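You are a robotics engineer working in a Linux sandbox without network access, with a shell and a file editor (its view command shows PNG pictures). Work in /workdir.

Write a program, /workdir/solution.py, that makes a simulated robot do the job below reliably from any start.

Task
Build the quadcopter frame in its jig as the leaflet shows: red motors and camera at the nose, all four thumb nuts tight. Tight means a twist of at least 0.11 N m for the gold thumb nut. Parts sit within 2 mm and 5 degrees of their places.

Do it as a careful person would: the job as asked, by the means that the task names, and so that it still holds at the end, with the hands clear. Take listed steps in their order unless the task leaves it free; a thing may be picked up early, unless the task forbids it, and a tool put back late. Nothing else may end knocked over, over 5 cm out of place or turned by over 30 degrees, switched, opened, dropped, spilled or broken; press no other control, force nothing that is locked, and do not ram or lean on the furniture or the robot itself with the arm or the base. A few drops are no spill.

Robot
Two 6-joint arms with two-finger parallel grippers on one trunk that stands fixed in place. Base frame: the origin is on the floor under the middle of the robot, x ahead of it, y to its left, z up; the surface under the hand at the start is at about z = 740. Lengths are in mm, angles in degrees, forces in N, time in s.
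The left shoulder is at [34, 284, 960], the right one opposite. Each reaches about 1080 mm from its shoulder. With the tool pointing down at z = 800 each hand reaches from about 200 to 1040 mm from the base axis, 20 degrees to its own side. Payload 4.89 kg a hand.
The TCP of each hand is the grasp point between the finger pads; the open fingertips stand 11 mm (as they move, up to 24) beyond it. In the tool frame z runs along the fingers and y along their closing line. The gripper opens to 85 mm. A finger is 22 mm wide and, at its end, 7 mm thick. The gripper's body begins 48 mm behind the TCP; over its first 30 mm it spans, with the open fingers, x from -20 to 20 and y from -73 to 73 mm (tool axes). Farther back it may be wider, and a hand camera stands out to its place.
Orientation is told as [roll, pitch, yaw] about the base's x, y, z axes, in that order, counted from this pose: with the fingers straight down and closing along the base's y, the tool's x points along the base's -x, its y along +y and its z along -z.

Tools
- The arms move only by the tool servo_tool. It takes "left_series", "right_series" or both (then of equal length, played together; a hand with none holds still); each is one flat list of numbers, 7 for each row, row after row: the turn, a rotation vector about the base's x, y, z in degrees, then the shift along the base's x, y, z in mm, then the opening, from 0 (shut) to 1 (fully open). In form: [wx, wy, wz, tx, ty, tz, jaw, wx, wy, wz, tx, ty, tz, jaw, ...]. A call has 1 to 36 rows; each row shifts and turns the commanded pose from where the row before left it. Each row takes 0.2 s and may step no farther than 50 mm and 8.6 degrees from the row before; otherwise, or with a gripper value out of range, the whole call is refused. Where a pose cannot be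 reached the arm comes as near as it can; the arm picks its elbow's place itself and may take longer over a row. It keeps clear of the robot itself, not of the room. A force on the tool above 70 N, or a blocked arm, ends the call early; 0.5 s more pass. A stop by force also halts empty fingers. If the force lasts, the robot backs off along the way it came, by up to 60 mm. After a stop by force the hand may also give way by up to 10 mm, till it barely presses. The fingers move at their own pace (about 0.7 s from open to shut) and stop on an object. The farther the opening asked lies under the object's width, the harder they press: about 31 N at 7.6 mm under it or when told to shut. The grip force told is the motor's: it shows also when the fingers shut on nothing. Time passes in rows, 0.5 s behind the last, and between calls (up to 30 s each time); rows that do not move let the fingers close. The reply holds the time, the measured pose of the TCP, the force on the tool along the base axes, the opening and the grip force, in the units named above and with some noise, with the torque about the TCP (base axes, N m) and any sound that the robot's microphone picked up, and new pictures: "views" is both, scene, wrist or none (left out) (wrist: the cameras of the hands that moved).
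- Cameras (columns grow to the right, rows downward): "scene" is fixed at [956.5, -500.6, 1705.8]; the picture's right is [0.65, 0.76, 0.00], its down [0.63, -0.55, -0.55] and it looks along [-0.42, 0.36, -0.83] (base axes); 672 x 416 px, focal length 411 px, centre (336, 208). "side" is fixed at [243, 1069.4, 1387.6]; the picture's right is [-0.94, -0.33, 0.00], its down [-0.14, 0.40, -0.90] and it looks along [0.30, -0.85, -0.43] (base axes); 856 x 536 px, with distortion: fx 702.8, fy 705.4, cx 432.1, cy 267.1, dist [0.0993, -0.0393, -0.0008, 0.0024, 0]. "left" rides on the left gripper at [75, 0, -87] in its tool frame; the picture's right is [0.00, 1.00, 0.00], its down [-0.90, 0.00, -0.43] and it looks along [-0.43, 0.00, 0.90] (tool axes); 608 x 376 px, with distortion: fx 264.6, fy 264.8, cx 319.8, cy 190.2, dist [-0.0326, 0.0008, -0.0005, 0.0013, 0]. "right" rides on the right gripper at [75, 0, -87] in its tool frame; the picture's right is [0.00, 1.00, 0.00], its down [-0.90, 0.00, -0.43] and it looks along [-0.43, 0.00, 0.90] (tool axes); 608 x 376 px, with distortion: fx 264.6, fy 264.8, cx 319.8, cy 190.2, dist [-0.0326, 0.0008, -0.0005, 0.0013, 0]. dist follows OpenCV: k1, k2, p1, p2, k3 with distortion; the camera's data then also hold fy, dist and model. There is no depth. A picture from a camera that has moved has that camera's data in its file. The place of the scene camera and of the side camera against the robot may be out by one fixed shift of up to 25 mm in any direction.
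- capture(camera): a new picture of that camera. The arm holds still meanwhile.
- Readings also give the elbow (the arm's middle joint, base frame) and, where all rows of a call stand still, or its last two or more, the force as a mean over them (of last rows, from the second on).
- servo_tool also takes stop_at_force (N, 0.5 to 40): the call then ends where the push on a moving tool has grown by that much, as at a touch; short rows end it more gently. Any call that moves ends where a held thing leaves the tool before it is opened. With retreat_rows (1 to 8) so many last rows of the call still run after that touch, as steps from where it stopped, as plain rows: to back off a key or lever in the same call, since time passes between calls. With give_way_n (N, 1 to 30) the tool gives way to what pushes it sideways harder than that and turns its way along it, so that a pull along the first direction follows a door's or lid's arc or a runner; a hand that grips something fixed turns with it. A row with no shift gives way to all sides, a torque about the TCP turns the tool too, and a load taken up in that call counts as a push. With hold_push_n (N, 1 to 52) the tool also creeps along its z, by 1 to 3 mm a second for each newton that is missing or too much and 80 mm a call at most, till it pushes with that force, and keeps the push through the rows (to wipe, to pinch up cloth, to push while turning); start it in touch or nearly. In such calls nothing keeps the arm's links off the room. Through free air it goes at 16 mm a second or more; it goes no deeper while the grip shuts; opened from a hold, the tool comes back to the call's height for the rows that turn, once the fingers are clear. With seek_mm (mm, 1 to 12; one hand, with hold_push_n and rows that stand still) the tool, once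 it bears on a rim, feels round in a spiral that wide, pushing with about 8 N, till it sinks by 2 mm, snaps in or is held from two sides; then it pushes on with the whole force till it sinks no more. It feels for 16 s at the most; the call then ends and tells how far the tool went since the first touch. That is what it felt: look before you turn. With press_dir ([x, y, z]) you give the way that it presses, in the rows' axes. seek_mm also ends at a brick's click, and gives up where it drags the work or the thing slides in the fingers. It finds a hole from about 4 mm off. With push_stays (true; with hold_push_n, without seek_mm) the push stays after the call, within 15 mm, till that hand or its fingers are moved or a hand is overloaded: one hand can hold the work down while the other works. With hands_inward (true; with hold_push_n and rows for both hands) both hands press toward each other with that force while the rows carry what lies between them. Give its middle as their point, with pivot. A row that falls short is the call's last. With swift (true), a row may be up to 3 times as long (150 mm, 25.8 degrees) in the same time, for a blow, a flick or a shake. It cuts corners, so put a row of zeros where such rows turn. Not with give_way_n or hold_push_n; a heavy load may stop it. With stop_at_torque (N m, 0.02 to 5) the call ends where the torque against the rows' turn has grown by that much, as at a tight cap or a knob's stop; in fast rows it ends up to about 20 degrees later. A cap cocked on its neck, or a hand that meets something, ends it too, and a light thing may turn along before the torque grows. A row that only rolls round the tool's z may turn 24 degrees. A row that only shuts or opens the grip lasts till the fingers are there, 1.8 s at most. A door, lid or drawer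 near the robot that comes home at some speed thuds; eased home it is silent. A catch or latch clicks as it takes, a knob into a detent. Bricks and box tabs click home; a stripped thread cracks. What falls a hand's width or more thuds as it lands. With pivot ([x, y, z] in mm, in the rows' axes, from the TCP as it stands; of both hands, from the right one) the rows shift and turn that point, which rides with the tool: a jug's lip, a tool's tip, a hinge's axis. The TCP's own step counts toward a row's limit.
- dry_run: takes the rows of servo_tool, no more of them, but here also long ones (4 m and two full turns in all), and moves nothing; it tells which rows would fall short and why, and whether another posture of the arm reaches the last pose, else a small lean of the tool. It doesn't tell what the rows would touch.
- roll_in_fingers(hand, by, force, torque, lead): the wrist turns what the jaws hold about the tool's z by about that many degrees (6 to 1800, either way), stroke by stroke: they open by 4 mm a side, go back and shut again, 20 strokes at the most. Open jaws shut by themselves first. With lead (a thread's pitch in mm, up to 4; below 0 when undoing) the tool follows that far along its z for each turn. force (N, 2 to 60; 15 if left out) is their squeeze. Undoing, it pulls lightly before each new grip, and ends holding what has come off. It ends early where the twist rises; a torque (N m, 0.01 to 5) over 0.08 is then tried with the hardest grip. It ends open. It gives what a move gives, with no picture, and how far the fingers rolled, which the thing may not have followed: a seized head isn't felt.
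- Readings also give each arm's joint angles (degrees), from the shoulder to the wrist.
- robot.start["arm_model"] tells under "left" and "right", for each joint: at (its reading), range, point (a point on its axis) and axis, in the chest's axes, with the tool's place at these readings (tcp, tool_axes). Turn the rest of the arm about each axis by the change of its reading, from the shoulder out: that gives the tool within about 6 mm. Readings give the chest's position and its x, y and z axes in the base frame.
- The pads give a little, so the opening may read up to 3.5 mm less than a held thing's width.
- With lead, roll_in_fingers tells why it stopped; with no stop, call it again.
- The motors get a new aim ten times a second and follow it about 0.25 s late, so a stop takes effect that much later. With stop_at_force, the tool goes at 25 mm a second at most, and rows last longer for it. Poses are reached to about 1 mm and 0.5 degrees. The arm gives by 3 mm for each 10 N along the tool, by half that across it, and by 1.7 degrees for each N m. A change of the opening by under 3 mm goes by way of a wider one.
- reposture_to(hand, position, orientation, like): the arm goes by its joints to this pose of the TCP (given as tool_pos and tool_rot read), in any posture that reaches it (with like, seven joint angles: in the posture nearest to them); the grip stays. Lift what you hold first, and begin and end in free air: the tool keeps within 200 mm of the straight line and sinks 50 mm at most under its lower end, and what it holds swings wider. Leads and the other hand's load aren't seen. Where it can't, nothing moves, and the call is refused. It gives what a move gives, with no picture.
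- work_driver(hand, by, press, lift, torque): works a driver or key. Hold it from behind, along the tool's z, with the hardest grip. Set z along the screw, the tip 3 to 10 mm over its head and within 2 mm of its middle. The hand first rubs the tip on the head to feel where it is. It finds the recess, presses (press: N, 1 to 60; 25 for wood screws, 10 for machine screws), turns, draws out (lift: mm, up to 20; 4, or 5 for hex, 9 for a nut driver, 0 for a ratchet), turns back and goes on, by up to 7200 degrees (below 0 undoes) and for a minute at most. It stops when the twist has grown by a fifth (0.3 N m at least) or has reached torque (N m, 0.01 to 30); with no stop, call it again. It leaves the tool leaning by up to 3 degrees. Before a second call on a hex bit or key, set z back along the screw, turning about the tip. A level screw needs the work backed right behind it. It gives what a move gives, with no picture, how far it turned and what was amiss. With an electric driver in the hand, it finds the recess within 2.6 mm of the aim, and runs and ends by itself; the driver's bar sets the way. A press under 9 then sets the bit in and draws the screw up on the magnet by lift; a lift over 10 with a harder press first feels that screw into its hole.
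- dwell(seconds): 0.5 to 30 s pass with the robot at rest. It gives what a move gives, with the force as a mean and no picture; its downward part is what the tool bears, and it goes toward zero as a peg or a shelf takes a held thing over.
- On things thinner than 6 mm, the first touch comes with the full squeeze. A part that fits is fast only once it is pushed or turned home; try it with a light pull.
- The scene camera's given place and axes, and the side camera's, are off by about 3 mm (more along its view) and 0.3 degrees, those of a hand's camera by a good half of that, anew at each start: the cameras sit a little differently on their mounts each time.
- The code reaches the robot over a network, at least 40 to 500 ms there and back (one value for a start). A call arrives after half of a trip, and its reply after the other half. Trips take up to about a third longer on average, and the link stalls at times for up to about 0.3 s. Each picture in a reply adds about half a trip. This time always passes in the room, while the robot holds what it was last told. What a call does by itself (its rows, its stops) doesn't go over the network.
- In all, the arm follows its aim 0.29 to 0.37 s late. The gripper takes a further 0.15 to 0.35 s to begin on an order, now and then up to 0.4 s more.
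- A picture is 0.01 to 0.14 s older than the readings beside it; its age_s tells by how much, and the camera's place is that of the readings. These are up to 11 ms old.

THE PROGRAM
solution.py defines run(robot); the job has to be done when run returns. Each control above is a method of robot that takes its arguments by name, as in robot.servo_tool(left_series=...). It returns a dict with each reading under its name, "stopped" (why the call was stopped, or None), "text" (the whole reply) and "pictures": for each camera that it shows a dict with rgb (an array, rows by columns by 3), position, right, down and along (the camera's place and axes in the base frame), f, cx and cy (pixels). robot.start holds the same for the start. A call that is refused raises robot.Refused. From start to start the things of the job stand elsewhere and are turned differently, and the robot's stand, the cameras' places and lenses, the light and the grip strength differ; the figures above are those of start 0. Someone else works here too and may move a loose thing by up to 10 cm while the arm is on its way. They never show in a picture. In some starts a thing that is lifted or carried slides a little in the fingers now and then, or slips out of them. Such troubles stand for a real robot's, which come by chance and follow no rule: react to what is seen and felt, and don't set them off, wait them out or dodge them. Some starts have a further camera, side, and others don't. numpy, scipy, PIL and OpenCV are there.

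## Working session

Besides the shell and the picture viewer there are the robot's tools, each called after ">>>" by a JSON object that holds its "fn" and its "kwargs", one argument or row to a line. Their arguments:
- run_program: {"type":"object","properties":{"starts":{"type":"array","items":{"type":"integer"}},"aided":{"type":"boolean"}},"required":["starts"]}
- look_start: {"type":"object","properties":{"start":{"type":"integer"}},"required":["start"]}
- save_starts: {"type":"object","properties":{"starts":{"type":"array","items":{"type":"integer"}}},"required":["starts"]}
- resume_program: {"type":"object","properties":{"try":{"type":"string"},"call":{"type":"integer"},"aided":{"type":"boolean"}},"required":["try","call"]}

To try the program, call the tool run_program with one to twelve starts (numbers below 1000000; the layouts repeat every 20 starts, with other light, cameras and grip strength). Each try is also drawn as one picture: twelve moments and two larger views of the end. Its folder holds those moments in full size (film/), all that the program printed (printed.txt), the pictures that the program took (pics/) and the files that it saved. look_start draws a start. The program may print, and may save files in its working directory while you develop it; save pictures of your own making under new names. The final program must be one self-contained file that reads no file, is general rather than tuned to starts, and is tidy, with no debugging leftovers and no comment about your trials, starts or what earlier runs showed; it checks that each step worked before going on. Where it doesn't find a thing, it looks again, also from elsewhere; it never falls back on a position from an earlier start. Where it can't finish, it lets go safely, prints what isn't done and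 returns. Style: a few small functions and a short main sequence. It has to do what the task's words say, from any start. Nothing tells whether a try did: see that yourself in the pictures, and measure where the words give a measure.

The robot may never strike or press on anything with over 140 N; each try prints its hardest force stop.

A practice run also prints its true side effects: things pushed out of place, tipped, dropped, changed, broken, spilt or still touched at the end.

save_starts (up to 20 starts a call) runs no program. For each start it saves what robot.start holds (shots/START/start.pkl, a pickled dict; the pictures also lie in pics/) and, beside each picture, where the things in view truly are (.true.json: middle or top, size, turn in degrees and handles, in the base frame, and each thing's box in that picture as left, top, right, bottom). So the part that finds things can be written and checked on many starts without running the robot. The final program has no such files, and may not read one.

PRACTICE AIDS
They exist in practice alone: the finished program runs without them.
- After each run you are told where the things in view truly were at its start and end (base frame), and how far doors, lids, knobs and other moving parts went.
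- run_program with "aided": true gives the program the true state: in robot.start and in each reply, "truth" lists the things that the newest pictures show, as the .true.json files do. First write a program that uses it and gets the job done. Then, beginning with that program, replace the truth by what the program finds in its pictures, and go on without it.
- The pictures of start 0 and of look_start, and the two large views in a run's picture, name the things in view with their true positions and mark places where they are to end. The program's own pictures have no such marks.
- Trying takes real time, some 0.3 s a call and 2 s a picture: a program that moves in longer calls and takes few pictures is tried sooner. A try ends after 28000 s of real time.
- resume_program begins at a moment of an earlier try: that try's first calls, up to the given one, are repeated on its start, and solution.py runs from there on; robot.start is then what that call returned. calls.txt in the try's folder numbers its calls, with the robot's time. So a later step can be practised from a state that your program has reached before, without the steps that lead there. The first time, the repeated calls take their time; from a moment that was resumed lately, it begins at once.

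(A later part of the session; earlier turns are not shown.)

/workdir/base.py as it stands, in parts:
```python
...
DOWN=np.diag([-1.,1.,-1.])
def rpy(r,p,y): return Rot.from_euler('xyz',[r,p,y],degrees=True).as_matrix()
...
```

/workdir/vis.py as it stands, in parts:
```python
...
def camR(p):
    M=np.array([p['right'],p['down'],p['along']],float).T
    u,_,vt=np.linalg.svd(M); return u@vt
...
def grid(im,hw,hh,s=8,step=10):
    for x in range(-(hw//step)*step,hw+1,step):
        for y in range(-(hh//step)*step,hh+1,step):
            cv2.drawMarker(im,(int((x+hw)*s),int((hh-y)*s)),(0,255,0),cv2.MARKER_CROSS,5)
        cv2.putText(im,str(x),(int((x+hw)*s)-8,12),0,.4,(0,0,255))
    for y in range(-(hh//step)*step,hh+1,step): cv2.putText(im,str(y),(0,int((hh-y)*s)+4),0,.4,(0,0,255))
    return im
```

View /workdir/my/o.png

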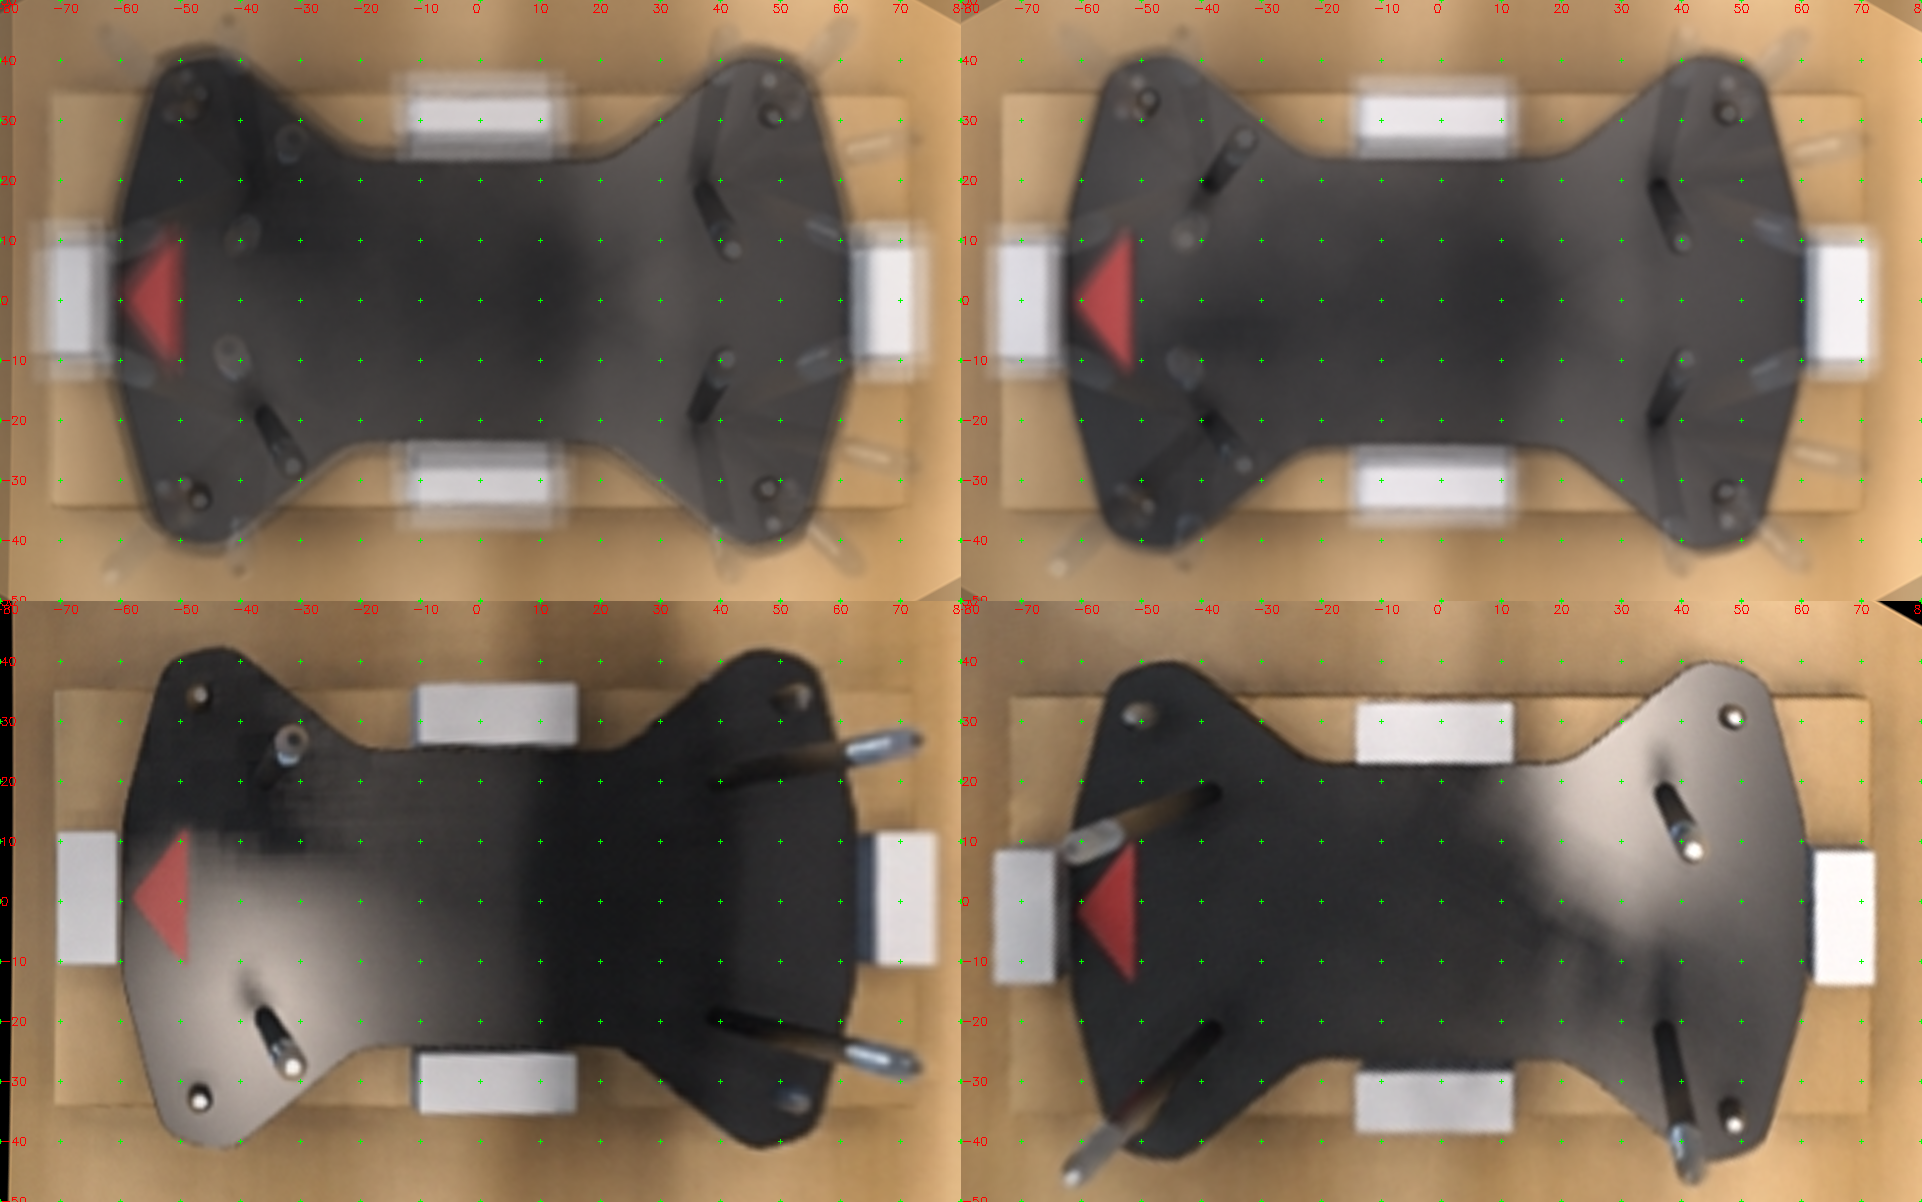

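View /workdir/my/o2.png

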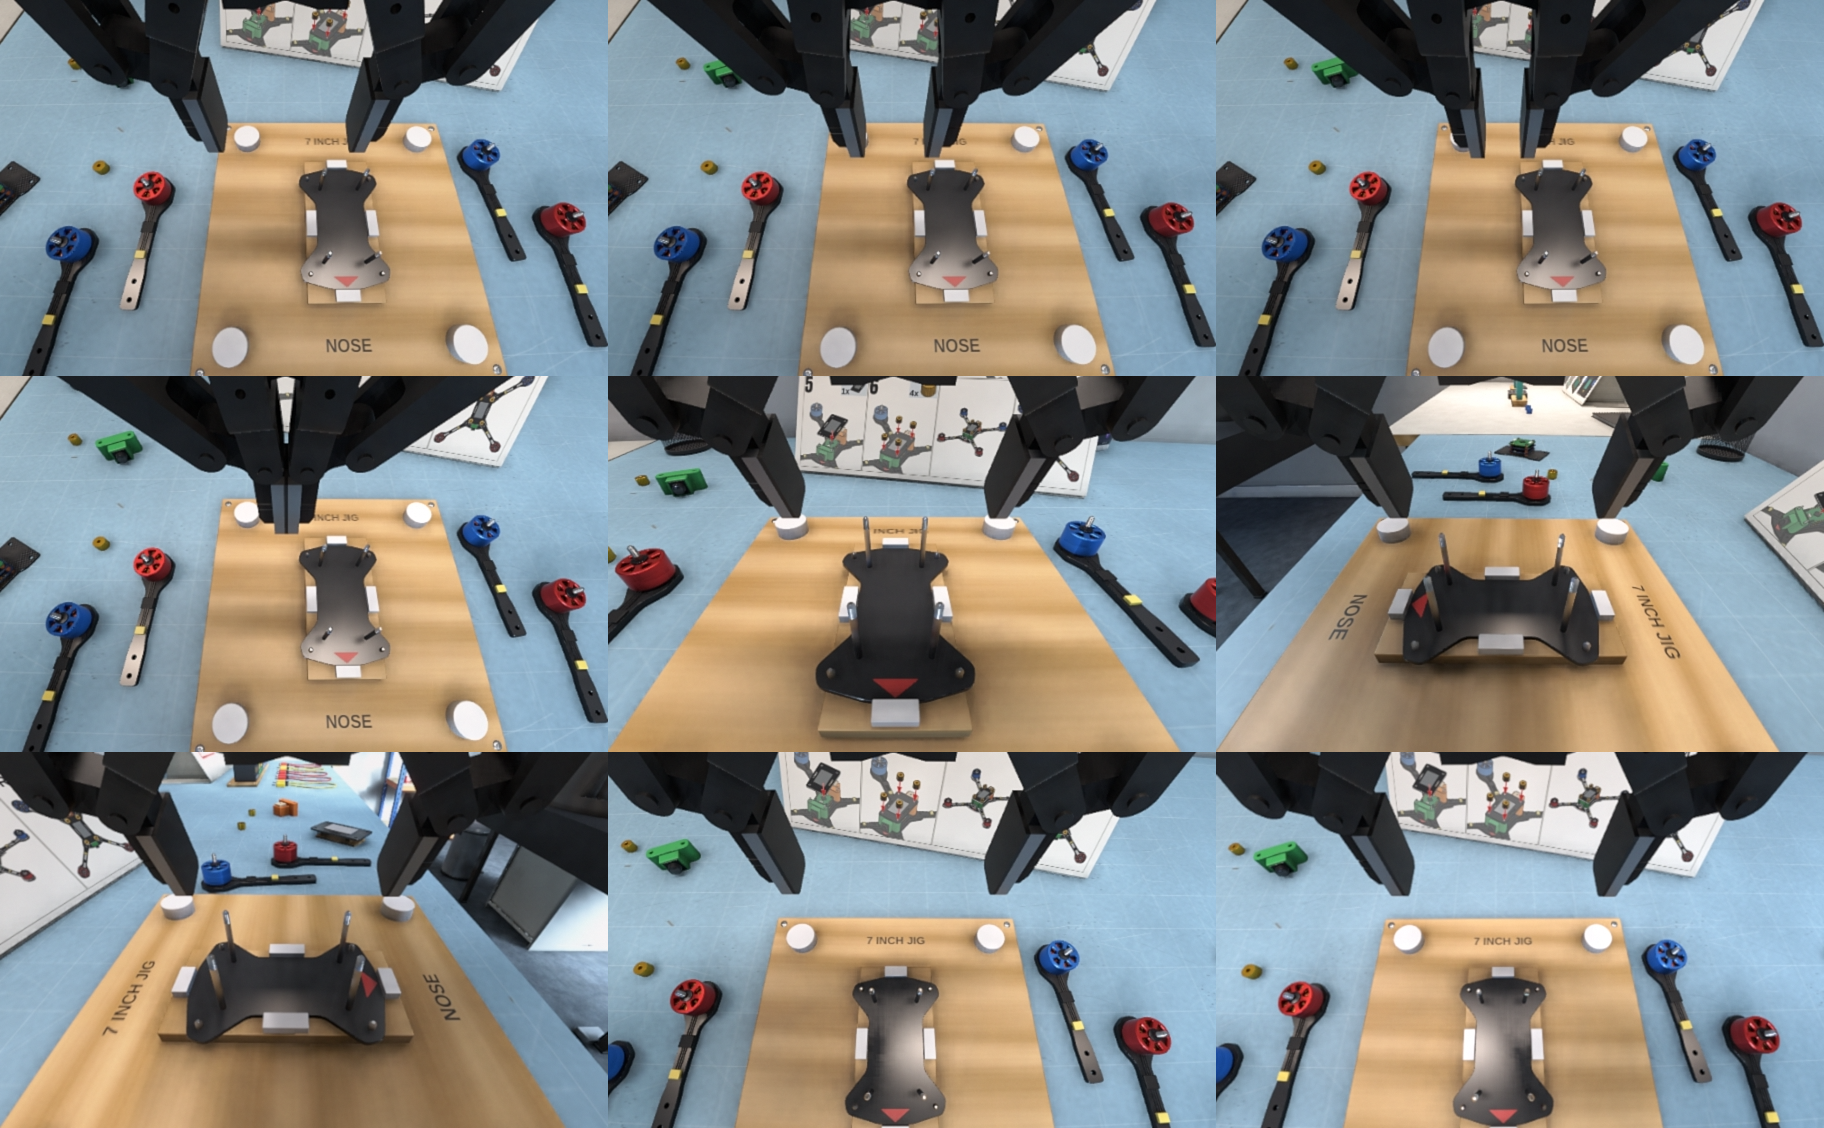

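```bash
cd /workdir && python3 -c "
from vis import *
for s in range(20):
    d=pickle.load(open(f'shots/{s}/start.pkl','rb'))
    print(s,end=' ')
    for h in ('left','right'):
        p=d['pictures'][h]; T=rpy(*d[h+'_tool_rot'])@DOWN
        print(T.T@(p['position']-d[h+'_tool_pos']),Rot.from_matrix(T.T@camR(p)).as_euler('zyx',degrees=True),p['cx'],p['cy'],p['dist'][0],end=' | ')
    print()
for nm,rg in (('a',range(1,7)),('b',range(7,13)),('c',range(13,19))):
  ims=[]
  for s in rg:
    d=pickle.load(open(f'shots/{s}/start.pkl','rb'))
    ims+=[d['pictures'][h]['rgb'][::-1,::-1,::-1] for h in ('left','right')]
  cv2.imwrite(f'my/hands_{nm}.png',cv2.resize(np.vstack([np.hstack(ims[i*4:i*4+4]) for i in range(3)]),None,fx=.8,fy=.8,interpolation=cv2.INTER_AREA))
"
```

```text
0 [ 75.1  -0.1 -87. ] [ 90.04 -25.41  -0.06] 319.8 190.2 -0.0326 | [ 76.05  -0.1  -87.23] [ 89.98 -25.41  -0.11] 319.8 190.2 -0.0326 | 
1 [ 75.6   0.2 -86.7] [ 90.01 -25.45   0.01] 319.8 190.2 -0.0326 | [ 74.1  -0.9 -87.5] [ 90.02 -25.44  -0.  ] 319.8 190.2 -0.0326 | 
2 [ 75.3   0.1 -86.9] [ 90.07 -25.49   0.12] 319.8 190.2 -0.0326 | [ 73.9   -0.75 -87.8 ] [ 90.1  -25.51   0.18] 319.8 190.2 -0.0326 | 
3 [ 75.3   0.4 -86.8] [ 90.02 -25.49   0.08] 319.8 190.2 -0.0326 | [ 74.1   1.1 -87.8] [ 90.02 -25.46   0.02] 319.8 190.2 -0.0326 | 
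4 [ 75.1   0.  -87.1] [ 90.02 -25.53  -0.13] 319.8 190.2 -0.0326 | [ 73.9  -0.9 -87.6] [ 90.02 -25.52  -0.14] 319.8 190.2 -0.0326 | 
5 [ 75.3   0.3 -87.1] [ 89.94 -25.63   0.09] 319.8 190.2 -0.0326 | [ 74.3   1.1 -87.7] [ 89.93 -25.61   0.04] 319.8 190.2 -0.0326 | 
6 [ 75.2  -0.2 -86.9] [ 90.   -25.59   0.08] 319.8 190.2 -0.0326 | [ 75.4   1.2 -87.8] [ 90.03 -25.55   0.07] 319.8 190.2 -0.0326 | 
7 [ 75.   -0.1 -86.8] [ 90.02 -25.51  -0.11] 319.8 190.2 -0.0326 | [ 75.9   0.9 -87.6] [ 90.01 -25.51  -0.11] 319.8 190.2 -0.0326 | 
8 [ 74.9  -0.1 -87.2] [ 90.01 -25.56  -0.  ] 319.8 190.2 -0.0326 | [ 75.8  -1.1 -87.8] [ 90.   -25.56   0.  ] 319.8 190.2 -0.0326 | 
9 [ 74.8  -0.1 -87.2] [ 90.09 -25.57  -0.02] 319.8 190.2 -0.0326 | [ 75.6  -1.4 -87.9] [ 90.13 -25.56  -0.03] 319.8 190.2 -0.0326 | 
10 [ 75.3  -0.1 -87.1] [ 90.06 -25.53   0.  ] 319.8 190.2 -0.0326 | [ 75.   -0.6 -87.6] [ 90.07 -25.51  -0.01] 319.8 190.2 -0.0326 | 
11 [ 75.    0.  -87.2] [ 90.01 -25.52  -0.05] 319.8 190.2 -0.0326 | [ 75.5  -1.  -87.4] [ 90.05 -25.52  -0.03] 319.8 190.2 -0.0326 | 
12 [ 75.4  -0.2 -87. ] [ 90.04 -25.41   0.14] 319.8 190.2 -0.0326 | [ 73.9   1.  -87.6] [ 90.04 -25.43   0.14] 319.8 190.2 -0.0326 | 
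13 [ 75.3   0.  -87. ] [ 90.01 -25.42   0.01] 319.8 190.2 -0.0326 | [ 74.8   1.4 -87.4] [ 90.04 -25.44  -0.02] 319.8 190.2 -0.0326 | 
14 [ 75.1  -0.2 -87.2] [ 90.01 -25.44  -0.02] 319.8 190.2 -0.0326 | [ 75.4  -1.  -87.7] [ 90.   -25.47  -0.02] 319.8 190.2 -0.0326 | 
15 [ 75.1   0.2 -87. ] [ 90.02 -25.56   0.08] 319.8 190.2 -0.0326 | [ 74.8  -1.2 -87.8] [ 90.04 -25.58   0.02] 319.8 190.2 -0.0326 | 
16 [ 75.1   0.4 -86.9] [ 90.07 -25.49   0.01] 319.8 190.2 -0.0326 | [ 73.8  -0.7 -87.9] [ 90.11 -25.51  -0.03] 319.8 190.2 -0.0326 | 
17 [ 75.2   0.1 -87.3] [ 90.12 -25.47   0.07] 319.8 190.2 -0.0326 | [ 76.5  -0.2 -87.4] [ 90.13 -25.49   0.04] 319.8 190.2 -0.0326 | 
18 [ 75.   -0.3 -86.8] [ 90.03 -25.55   0.21] 319.8 190.2 -0.0326 | [ 76.6  -0.1 -87.7] [ 90.06 -25.53   0.21] 319.8 190.2 -0.0326 | 
19 [ 75.1   0.1 -87.3] [ 90.05 -25.52   0.  ] 319.8 190.2 -0.0326 | [ 76.   -0.6 -87.6] [ 90.06 -25.54   0.  ] 319.8 190.2 -0.0326 | 
```

View /workdir/my/hands_a.png

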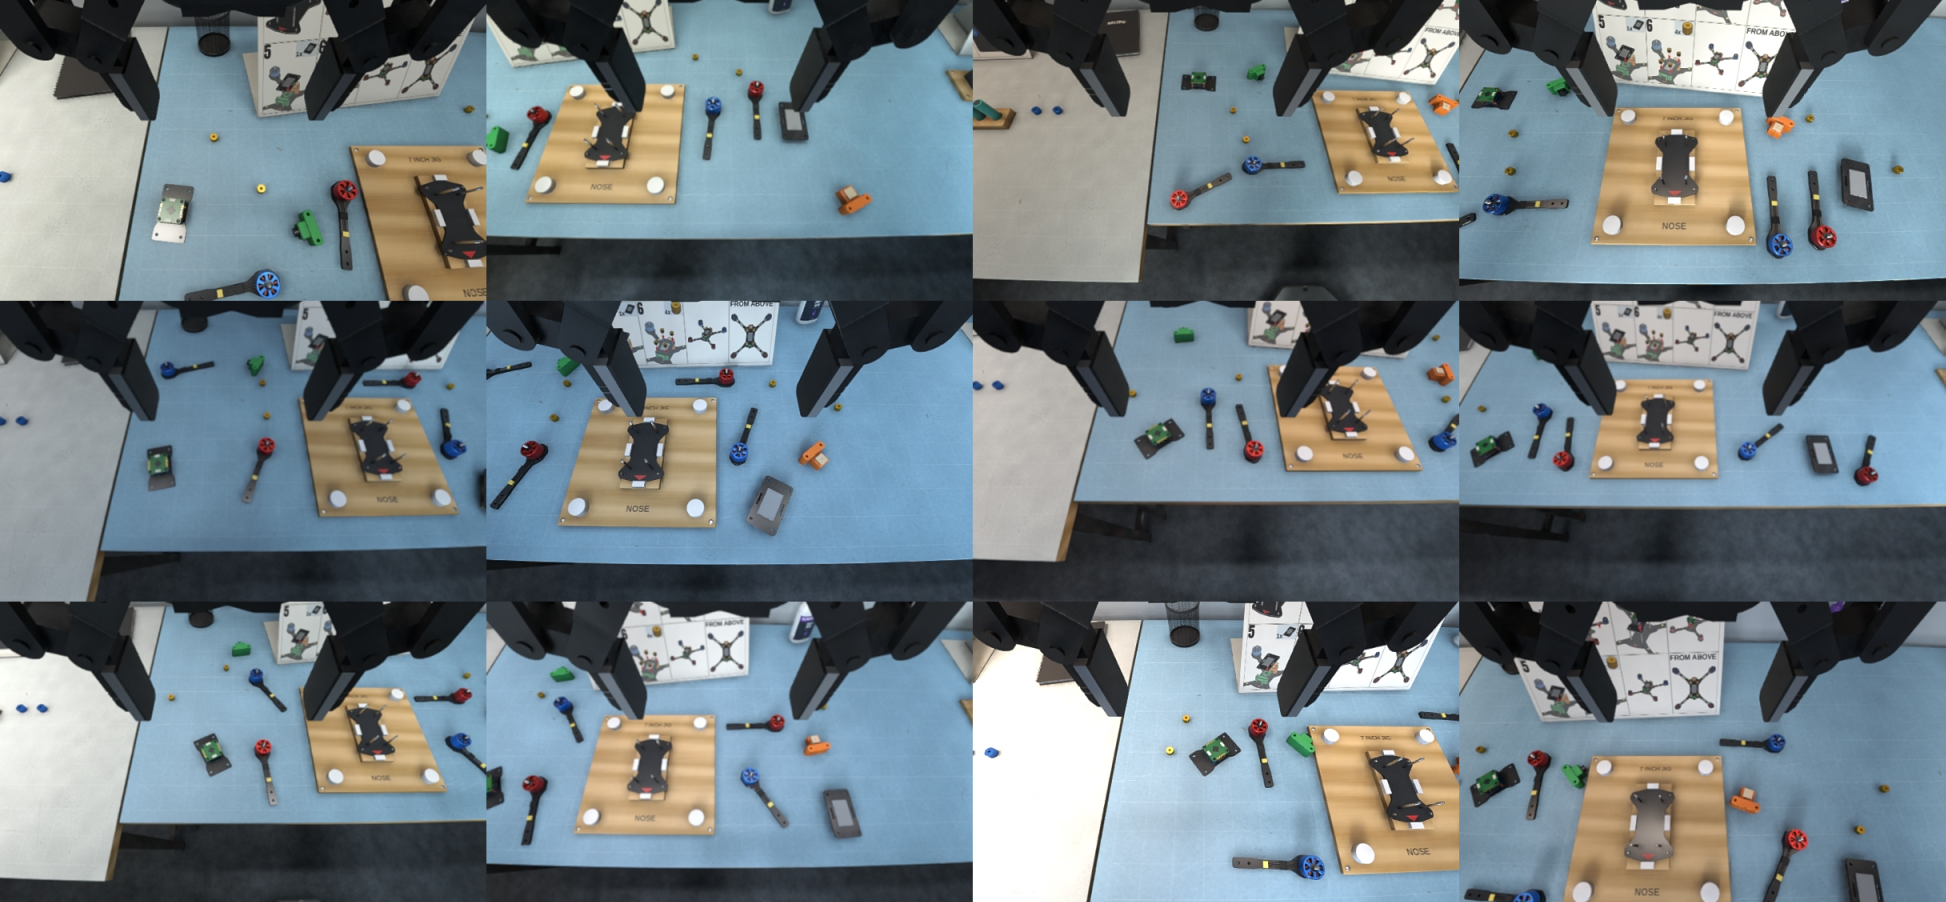

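View /workdir/my/hands_b.png

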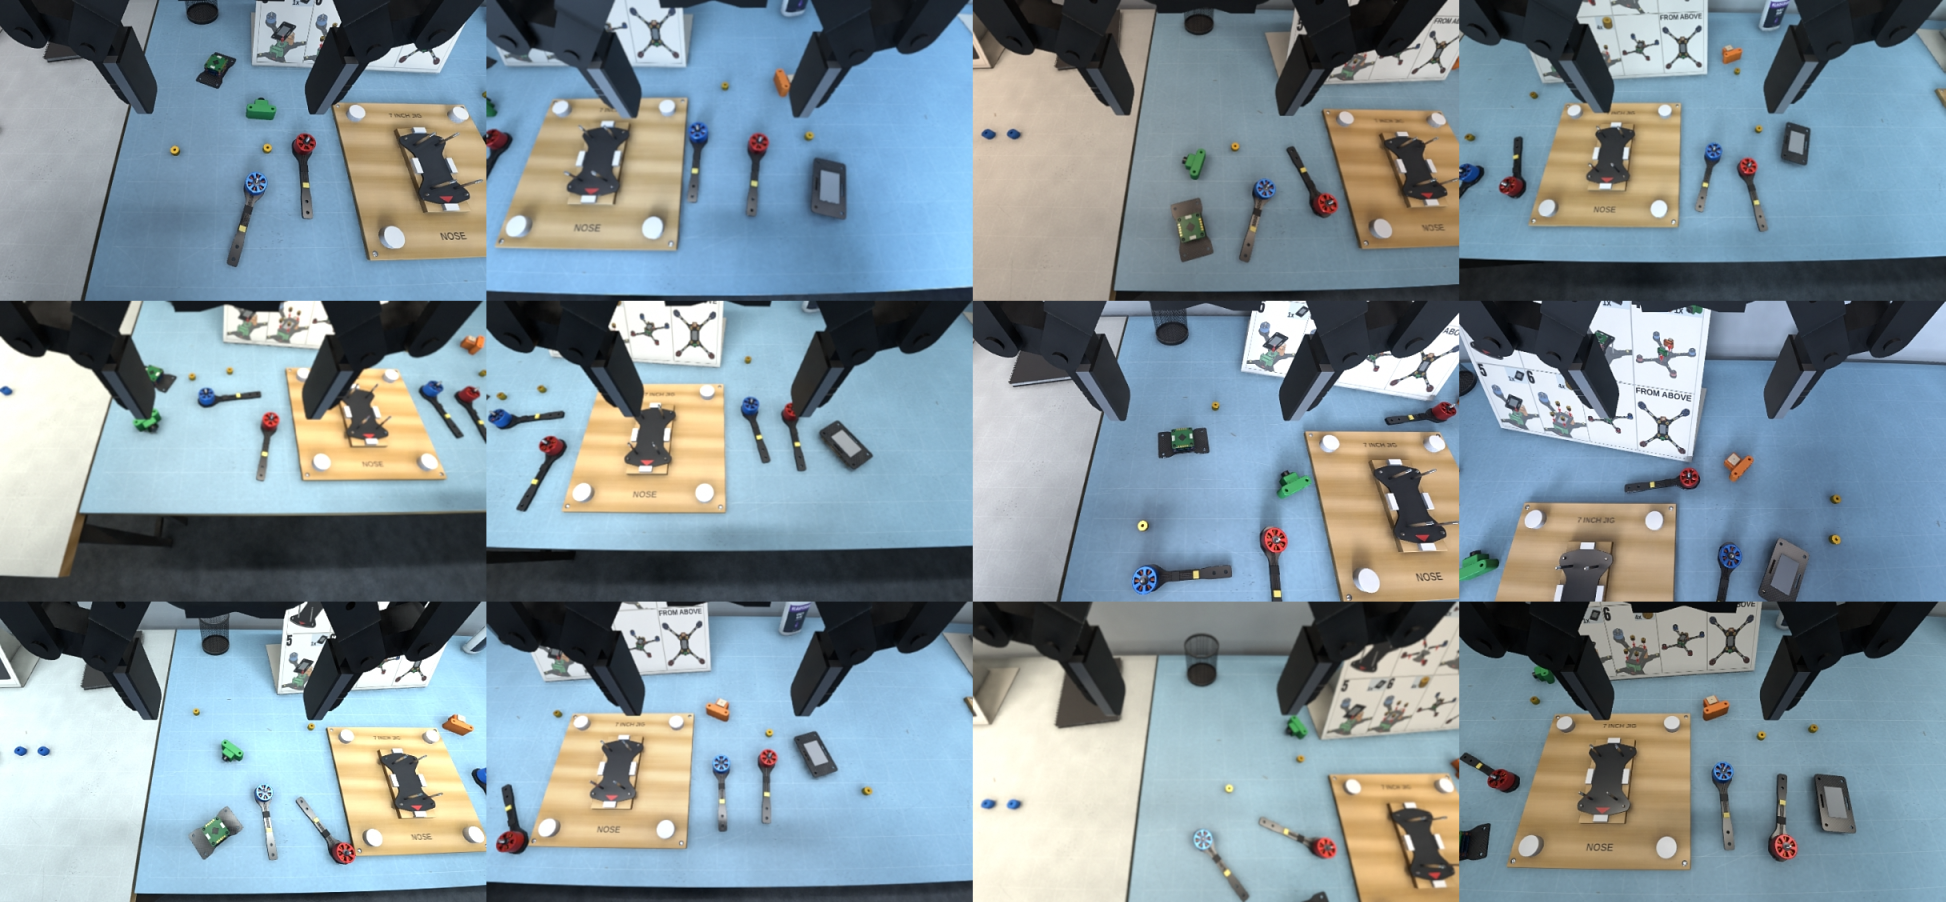

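```bash
cd /workdir && cat > meas.py <<'E'
from vis import *
from scipy.optimize import least_squares
def pose(t=(0,0,0),w=(0,0,0)):
    T=np.eye(4); T[:3,:3]=Rot.from_rotvec(w,degrees=True).as_matrix(); T[:3,3]=t; return T
def ap(T,X): return np.asarray(X,float)@T[:3,:3].T+T[:3,3]
inv=np.linalg.inv
MOUNT=np.eye(4); MOUNT[:3,:3]=Rot.from_euler('zyx',[90,-25.5,0],degrees=True).as_matrix(); MOUNT[:3,3]=[75,0,-87]
def tool(p,src='cam'):
    T=np.eye(4); T[:3,:3]=camR(p)@MOUNT[:3,:3].T if src=='cam' else p['R']@DOWN
    T[:3,3]=p['p'] if 'p' in p else p['position']-T[:3,:3]@MOUNT[:3,3]
    return T
def lens(p,c):
    x=c[...,0]/c[...,2]; y=c[...,1]/c[...,2]
    k1,k2,p1,p2,k3=p.get('dist',[0]*5); r=x*x+y*y; g=1+r*(k1+r*(k2+r*k3))
    return np.stack([p['f']*(x*g+2*p1*x*y+p2*(r+2*x*x))+p['cx'],p.get('fy',p['f'])*(y*g+p1*(r+2*y*y)+2*p2*x*y)+p['cy']],-1)
def samp(im,q): 
    q=q.astype(np.float32); return cv2.remap(im,q[...,0],q[...,1],cv2.INTER_CUBIC,borderMode=cv2.BORDER_REPLICATE)
def edges(p,im,q,n,L):
    s=np.arange(-L-1,L+1.01,.5)
    pr=samp(im,q[:,None]+n[:,None]*s[None,:,None])
    g=pr[:,:-2]-pr[:,2:]; s=s[1:-1]
    k=np.argmax(g[:,1:-1],1)+1; i=np.arange(len(q)); a,b,c=g[i,k-1],g[i,k],g[i,k+1]
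    ok=(b>=a)&(b>=c)&(b>6)&(q[:,0]>4)&(q[:,0]<603)&(q[:,1]>4)&(q[:,1]<225)
    return q+n*(s[k]+.25*(a-c)/(a-2*b+c-1e-9))[:,None],ok
def poly(P,z,n=10):
    P=np.array(P,float); X=[];N=[]
    for a,b in zip(P,np.roll(P,-1,0)):
        t=np.linspace(.2,.8,n)[:,None]; X.append(a+(b-a)*t); d=(b-a)/np.linalg.norm(b-a); N.append(np.tile([d[1],-d[0]],(n,1)))
    X=np.vstack(X);N=np.vstack(N); return np.c_[X,np.full(len(X),z)],np.c_[N,np.zeros(len(N))]
def rect(cx,cy,hx,hy,z): return poly([[cx-hx,cy-hy],[cx+hx,cy-hy],[cx+hx,cy+hy],[cx-hx,cy+hy]],z)
def circ(cx,cy,r,z,n=40):
    a=np.arange(n)*2*np.pi/n; N=np.c_[np.cos(a),np.sin(a),0*a]; return N*r+[cx,cy,z],N
def orth(p,C,T,hw,hh,s=8):
    u,v=np.meshgrid(np.arange(-hw*s,hw*s+1)/s,-np.arange(-hh*s,hh*s+1)/s)
    return samp(p['rgb'],lens(p,ap(inv(C)@T,np.stack([u,v,0*u],-1))))[:,:,::-1].copy()
E
cat > ba.py <<'E'
from meas import *
o=pickle.load(open('runs/003_start0/ex2.pkl','rb'))
g0=dict(bx=67.3,bhx=5,bhy=11,sy=30.3,shx=13,shy=5,bz=5.5,px=114,py=110,pr=14,pz=3,t0=-60.5,t1=-51,th=11.5,tz=3)
def model(g):
    g=dict(zip(g0,g)); M=[]
    for s in (1,-1):
        M+=[rect(s*g['bx'],0,g['bhx'],g['bhy'],g['bz']),rect(0,s*g['sy'],g['shx'],g['shy'],g['bz'])]
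        for t in (1,-1): M.append(circ(s*g['px'],t*g['py'],g['pr'],g['pz']))
    M.append(poly([[g['t0'],0],[g['t1'],-g['th']],[g['t1'],g['th']]],3))
    return np.vstack([m[0] for m in M]),np.vstack([m[1] for m in M])
res={}
for src in ('rot','cam'):
  for h in ('left','right'):
    V=[(n,p) for n,p in o.items() if n.startswith(h) or (h=='left' and n=='jaw0.7')]
    x=np.r_[np.zeros(6),578,-60,760,0,0,0,list(g0.values())]
    TL={n:tool(p,src) for n,p in V}
    def rel(x,n): return inv(TL[n]@pose(x[:3])@MOUNT@pose(w=x[3:6]))@pose(x[6:9],x[9:12])
    for L in (8,6,4,3,2,2):
        X,N=model(x[12:]); obs=[]
        for n,p in V:
            T=rel(x,n); q=lens(p,ap(T,X)); t=lens(p,ap(T,X+np.c_[-N[:,1],N[:,0],N[:,2]]*.1))-q
            nn=np.c_[-t[:,1],t[:,0]]; nn/=np.linalg.norm(nn,axis=1)[:,None]
            f=cv2.GaussianBlur(p['rgb'].astype(np.float32),(0,0),.6)
            e,ok=edges(p,f[...,2].copy(),q,nn,L); e2,ok2=edges(p,f[...,0]-f[...,1],q,nn,L)
            ok&=((inv(T)[:3,3]-X)*N).sum(1)<0
            e[-30:]=e2[-30:]; ok[-30:]=ok2[-30:]
            obs.append((e,nn,ok))
        def R(x,sep=False):
            X,N=model(x[12:])
            r=[((lens(p,ap(rel(x,n),X))-e)*nn).sum(1)[ok] for (n,p),(e,nn,ok) in zip(V,obs)]
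            return r if sep else np.concatenate(r)
        x=least_squares(R,x,loss='cauchy',f_scale=L/6).x
    print(src,h,'eye',x[:6],'jig',x[6:12]); print('  ',{k:round(float(v),2) for k,v in zip(g0,x[12:])})
    print('  ',[(n,len(r),round(float(np.median(abs(r))),2)) for (n,p),r in zip(V,R(x,1))])
    res[h]=x
pickle.dump(res,open('my/cal0.pkl','wb'))
E
time python3 ba.py
```

```text
rot left eye [ 2.46 -0.44 -0.87 -0.1   0.01 -0.14] jig [577.9  -60.19 760.13  -0.    -0.05   0.05]
   {'bx': 67.39, 'bhx': 4.89, 'bhy': 10.87, 'sy': 30.38, 'shx': 12.9, 'shy': 4.89, 'bz': 6.21, 'px': 107.6, 'py': 102.59, 'pr': 14.75, 'pz': 2.55, 't0': -60.46, 't1': -50.86, 'th': 12.44, 'tz': 1772415.75}
   [('jaw0.7', 155, 0.1), ('leftjig0', 100, 0.11), ('leftjig-60', 153, 0.11), ('leftjig-120', 153, 0.16), ('leftjig60', 153, 0.09), ('leftjig120', 153, 0.11), ('lefttilt90', 135, 0.08), ('lefttilt0', 130, 0.08), ('lefttilt-90', 131, 0.14), ('lefthi', 143, 0.12)]
rot right eye [ 2.18  0.1  -1.75 -0.22 -0.05  0.11] jig [577.89 -60.08 760.3   -0.02   0.03  -0.29]
   {'bx': 67.52, 'bhx': 4.89, 'bhy': 10.89, 'sy': 30.39, 'shx': 12.96, 'shy': 4.9, 'bz': 6.28, 'px': 107.63, 'py': 102.62, 'pr': 14.78, 'pz': 2.68, 't0': -60.56, 't1': -50.88, 'th': 12.63, 'tz': 687166.86}
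   [('rightjig0', 100, 0.26), ('rightjig-60', 152, 0.13), ('rightjig-120', 153, 0.12), ('rightjig60', 153, 0.11), ('rightjig120', 153, 0.18), ('righttilt90', 136, 0.13), ('righttilt0', 132, 0.15), ('righttilt-90', 135, 0.16), ('righthi', 143, 0.1)]
cam left eye [ 2.54 -0.49 -0.7  -0.14  0.03 -0.15] jig [577.81 -60.06 760.05   0.08   0.05   0.08]
   {'bx': 67.37, 'bhx': 4.87, 'bhy': 10.87, 'sy': 30.37, 'shx': 12.89, 'shy': 4.88, 'bz': 6.24, 'px': 107.53, 'py': 102.56, 'pr': 14.73, 'pz': 2.57, 't0': -60.43, 't1': -50.85, 'th': 12.49, 'tz': 36690.51}
   [('jaw0.7', 155, 0.11), ('leftjig0', 100, 0.1), ('leftjig-60', 153, 0.08), ('leftjig-120', 153, 0.1), ('leftjig60', 153, 0.07), ('leftjig120', 153, 0.14), ('lefttilt90', 135, 0.11), ('lefttilt0', 130, 0.07), ('lefttilt-90', 131, 0.07), ('lefthi', 143, 0.1)]
cam right eye [ 2.07 -0.01 -1.73 -0.2   0.01  0.02] jig [577.77 -59.96 760.35   0.04   0.08  -0.16]
   {'bx': 67.48, 'bhx': 4.9, 'bhy': 10.93, 'sy': 30.37, 'shx': 12.95, 'shy': 4.94, 'bz': 6.22, 'px': 107.52, 'py': 102.58, 'pr': 14.76, 'pz': 2.72, 't0': -60.58, 't1': -50.85, 'th': 12.59, 'tz': 712724.17}
   [('rightjig0', 100, 0.31), ('rightjig-60', 152, 0.11), ('rightjig-120', 153, 0.11), ('rightjig60', 153, 0.1), ('rightjig120', 153, 0.12), ('righttilt90', 136, 0.16), ('righttilt0', 131, 0.18), ('righttilt-90', 135, 0.14), ('righthi', 143, 0.1)]
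real	0m8.193s
user	0m15.484s
sys	0m0.148s
```

```bash
cd /workdir && cat >> meas.py <<'E'
def load0():
    cal=pickle.load(open('my/cal0.pkl','rb'))
    o=pickle.load(open('runs/002_start0/ex1.pkl','rb')); o.update(pickle.load(open('runs/003_start0/ex2.pkl','rb')))
    for n,p in o.items():
        h='right' if n[:4] in ('deck','tail','righ') else 'left'
        T=tool(p)
        if h=='right' and 'p' not in p: T[:3,3]+=[1.12,0,-.55]
        x=cal[h]; p['T']=T; p['C']=T@pose(x[:3])@MOUNT@pose(w=x[3:6])
    return o
E
python3 -c "
from meas import *
o=load0()
def ov(n,c,yaw,hw,hh,s): return grid(orth(o[n],o[n]['C'],pose(c,[0,0,yaw]),hw,hh,s),hw,hh,s,5)
cv2.imwrite('my/o.png',np.vstack([ov('arm'+y,[569,144,745],-2,80,20,10) for y in ('0','-60','60','120')]))
"
```

```text
(no output)
```

View /workdir/my/o.png

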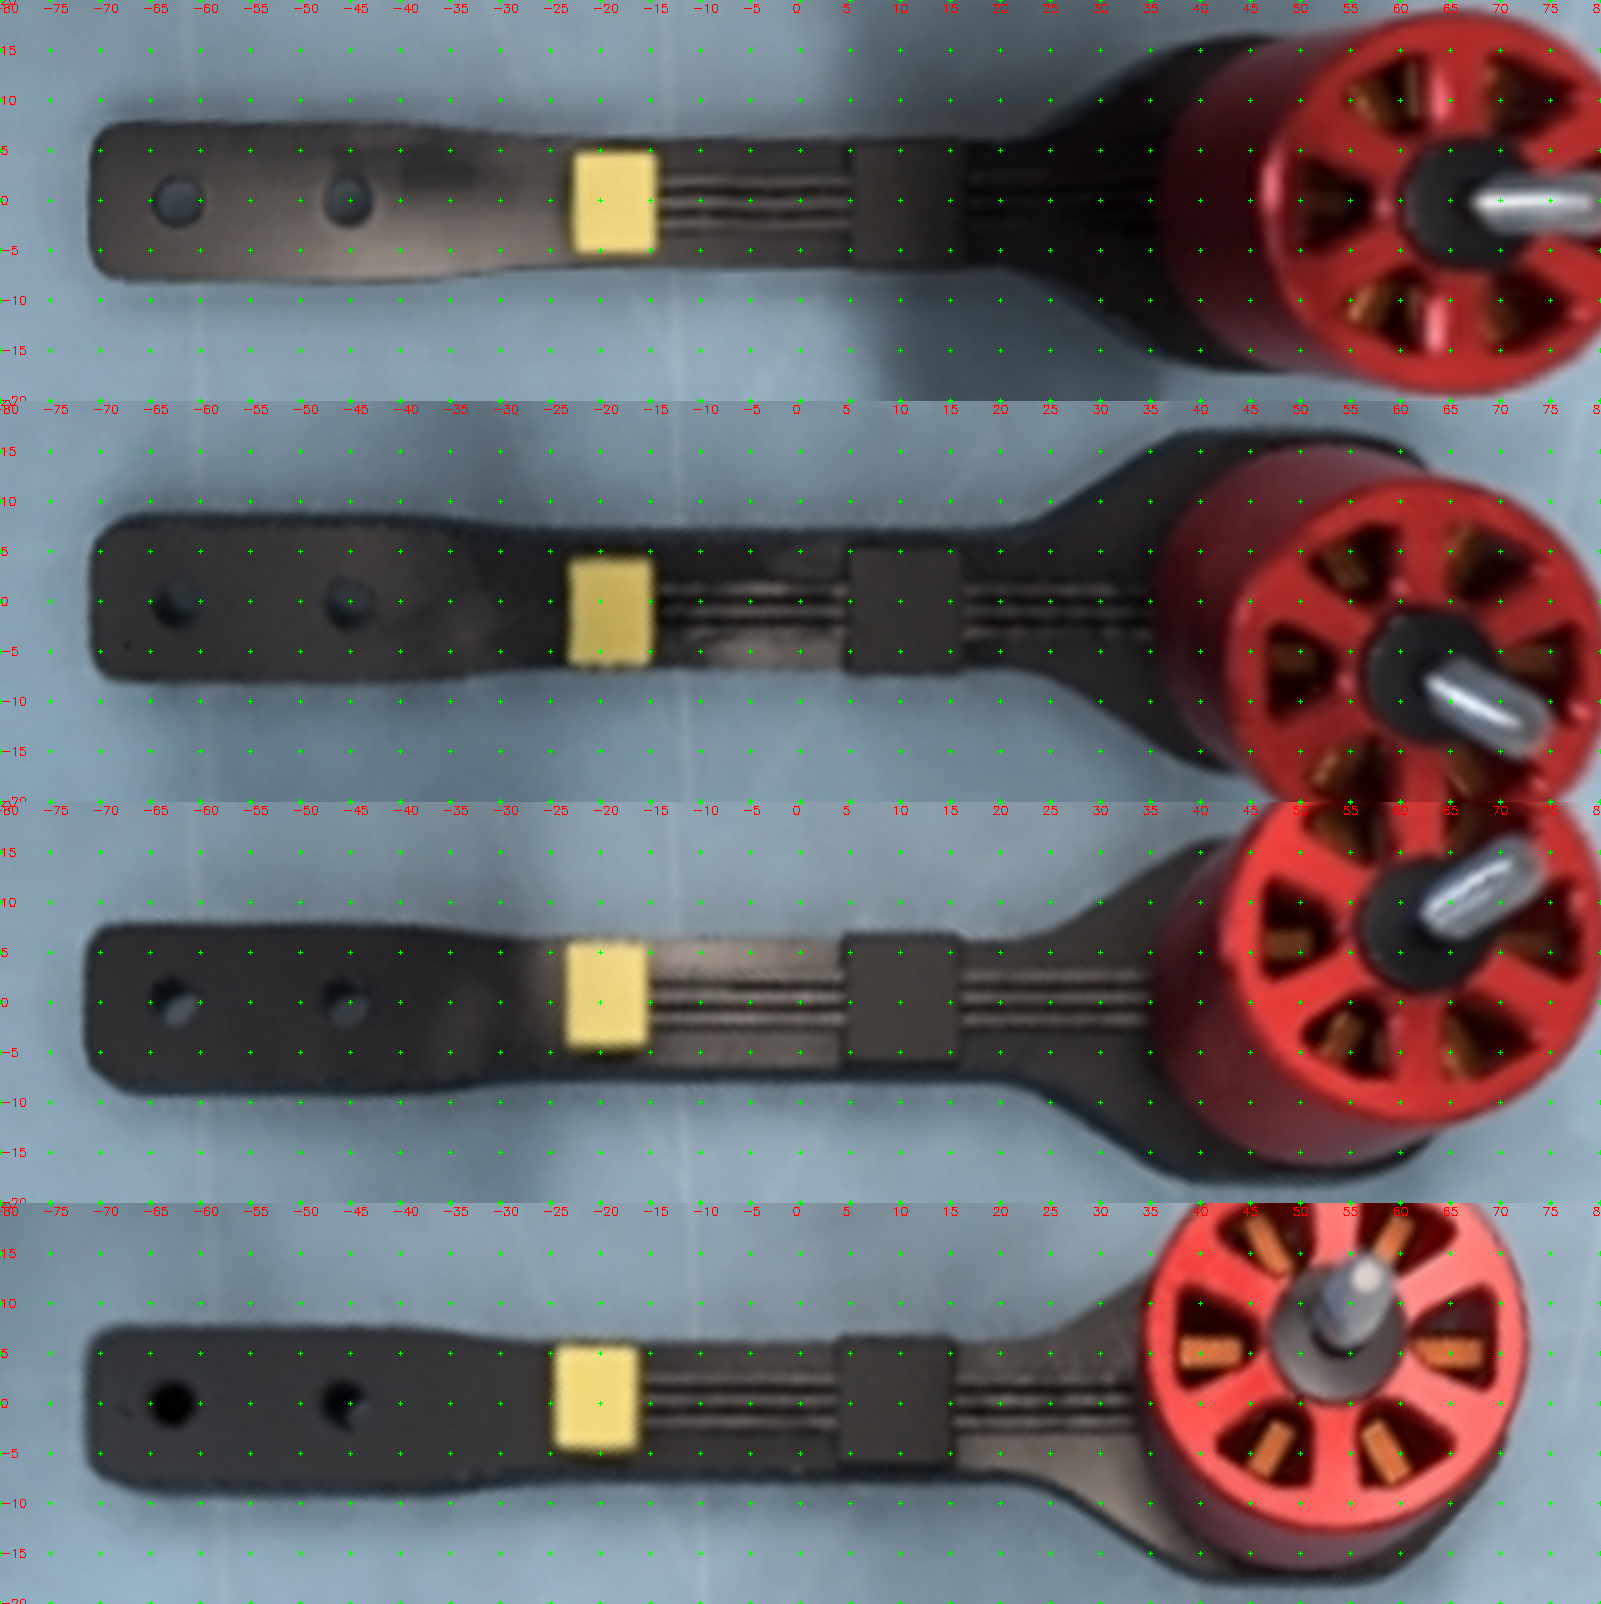

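```bash
cd /workdir && python3 -c "
from meas import *
o=load0()
def ov(n,c,yaw,hw,hh,s): return grid(orth(o[n],o[n]['C'],pose(c,[0,0,yaw]),hw,hh,s),hw,hh,s,5)
cv2.imwrite('my/o.png',np.vstack([np.hstack([ov('stack0',[612,338,742.5],152,52,30,9),ov('stack60',[612,338,742.5],152,52,30,9)]),np.hstack([ov('stack-60',[612,338,759],152,52,30,9),ov('stack120',[612,338,759],152,52,30,9)]),np.hstack([ov('deck-60',[489,-404,756.5],-38,52,30,9),ov('deck60',[489,-404,756.5],-38,52,30,9)])]))
cv2.imwrite('my/o2.png',np.vstack([np.hstack([ov('cam'+y,[800,232,766],-68,32,26,8) for y in ('0','-60','120')]),np.hstack([ov('tail'+y,[589,-558,766],-50,32,26,8) for y in ('0','60','-120')]),np.hstack([ov('nut'+y,[652,217,752],0,16,13,16) for y in ('0','-60','120')])]))
"
```

```text
(no output)
```

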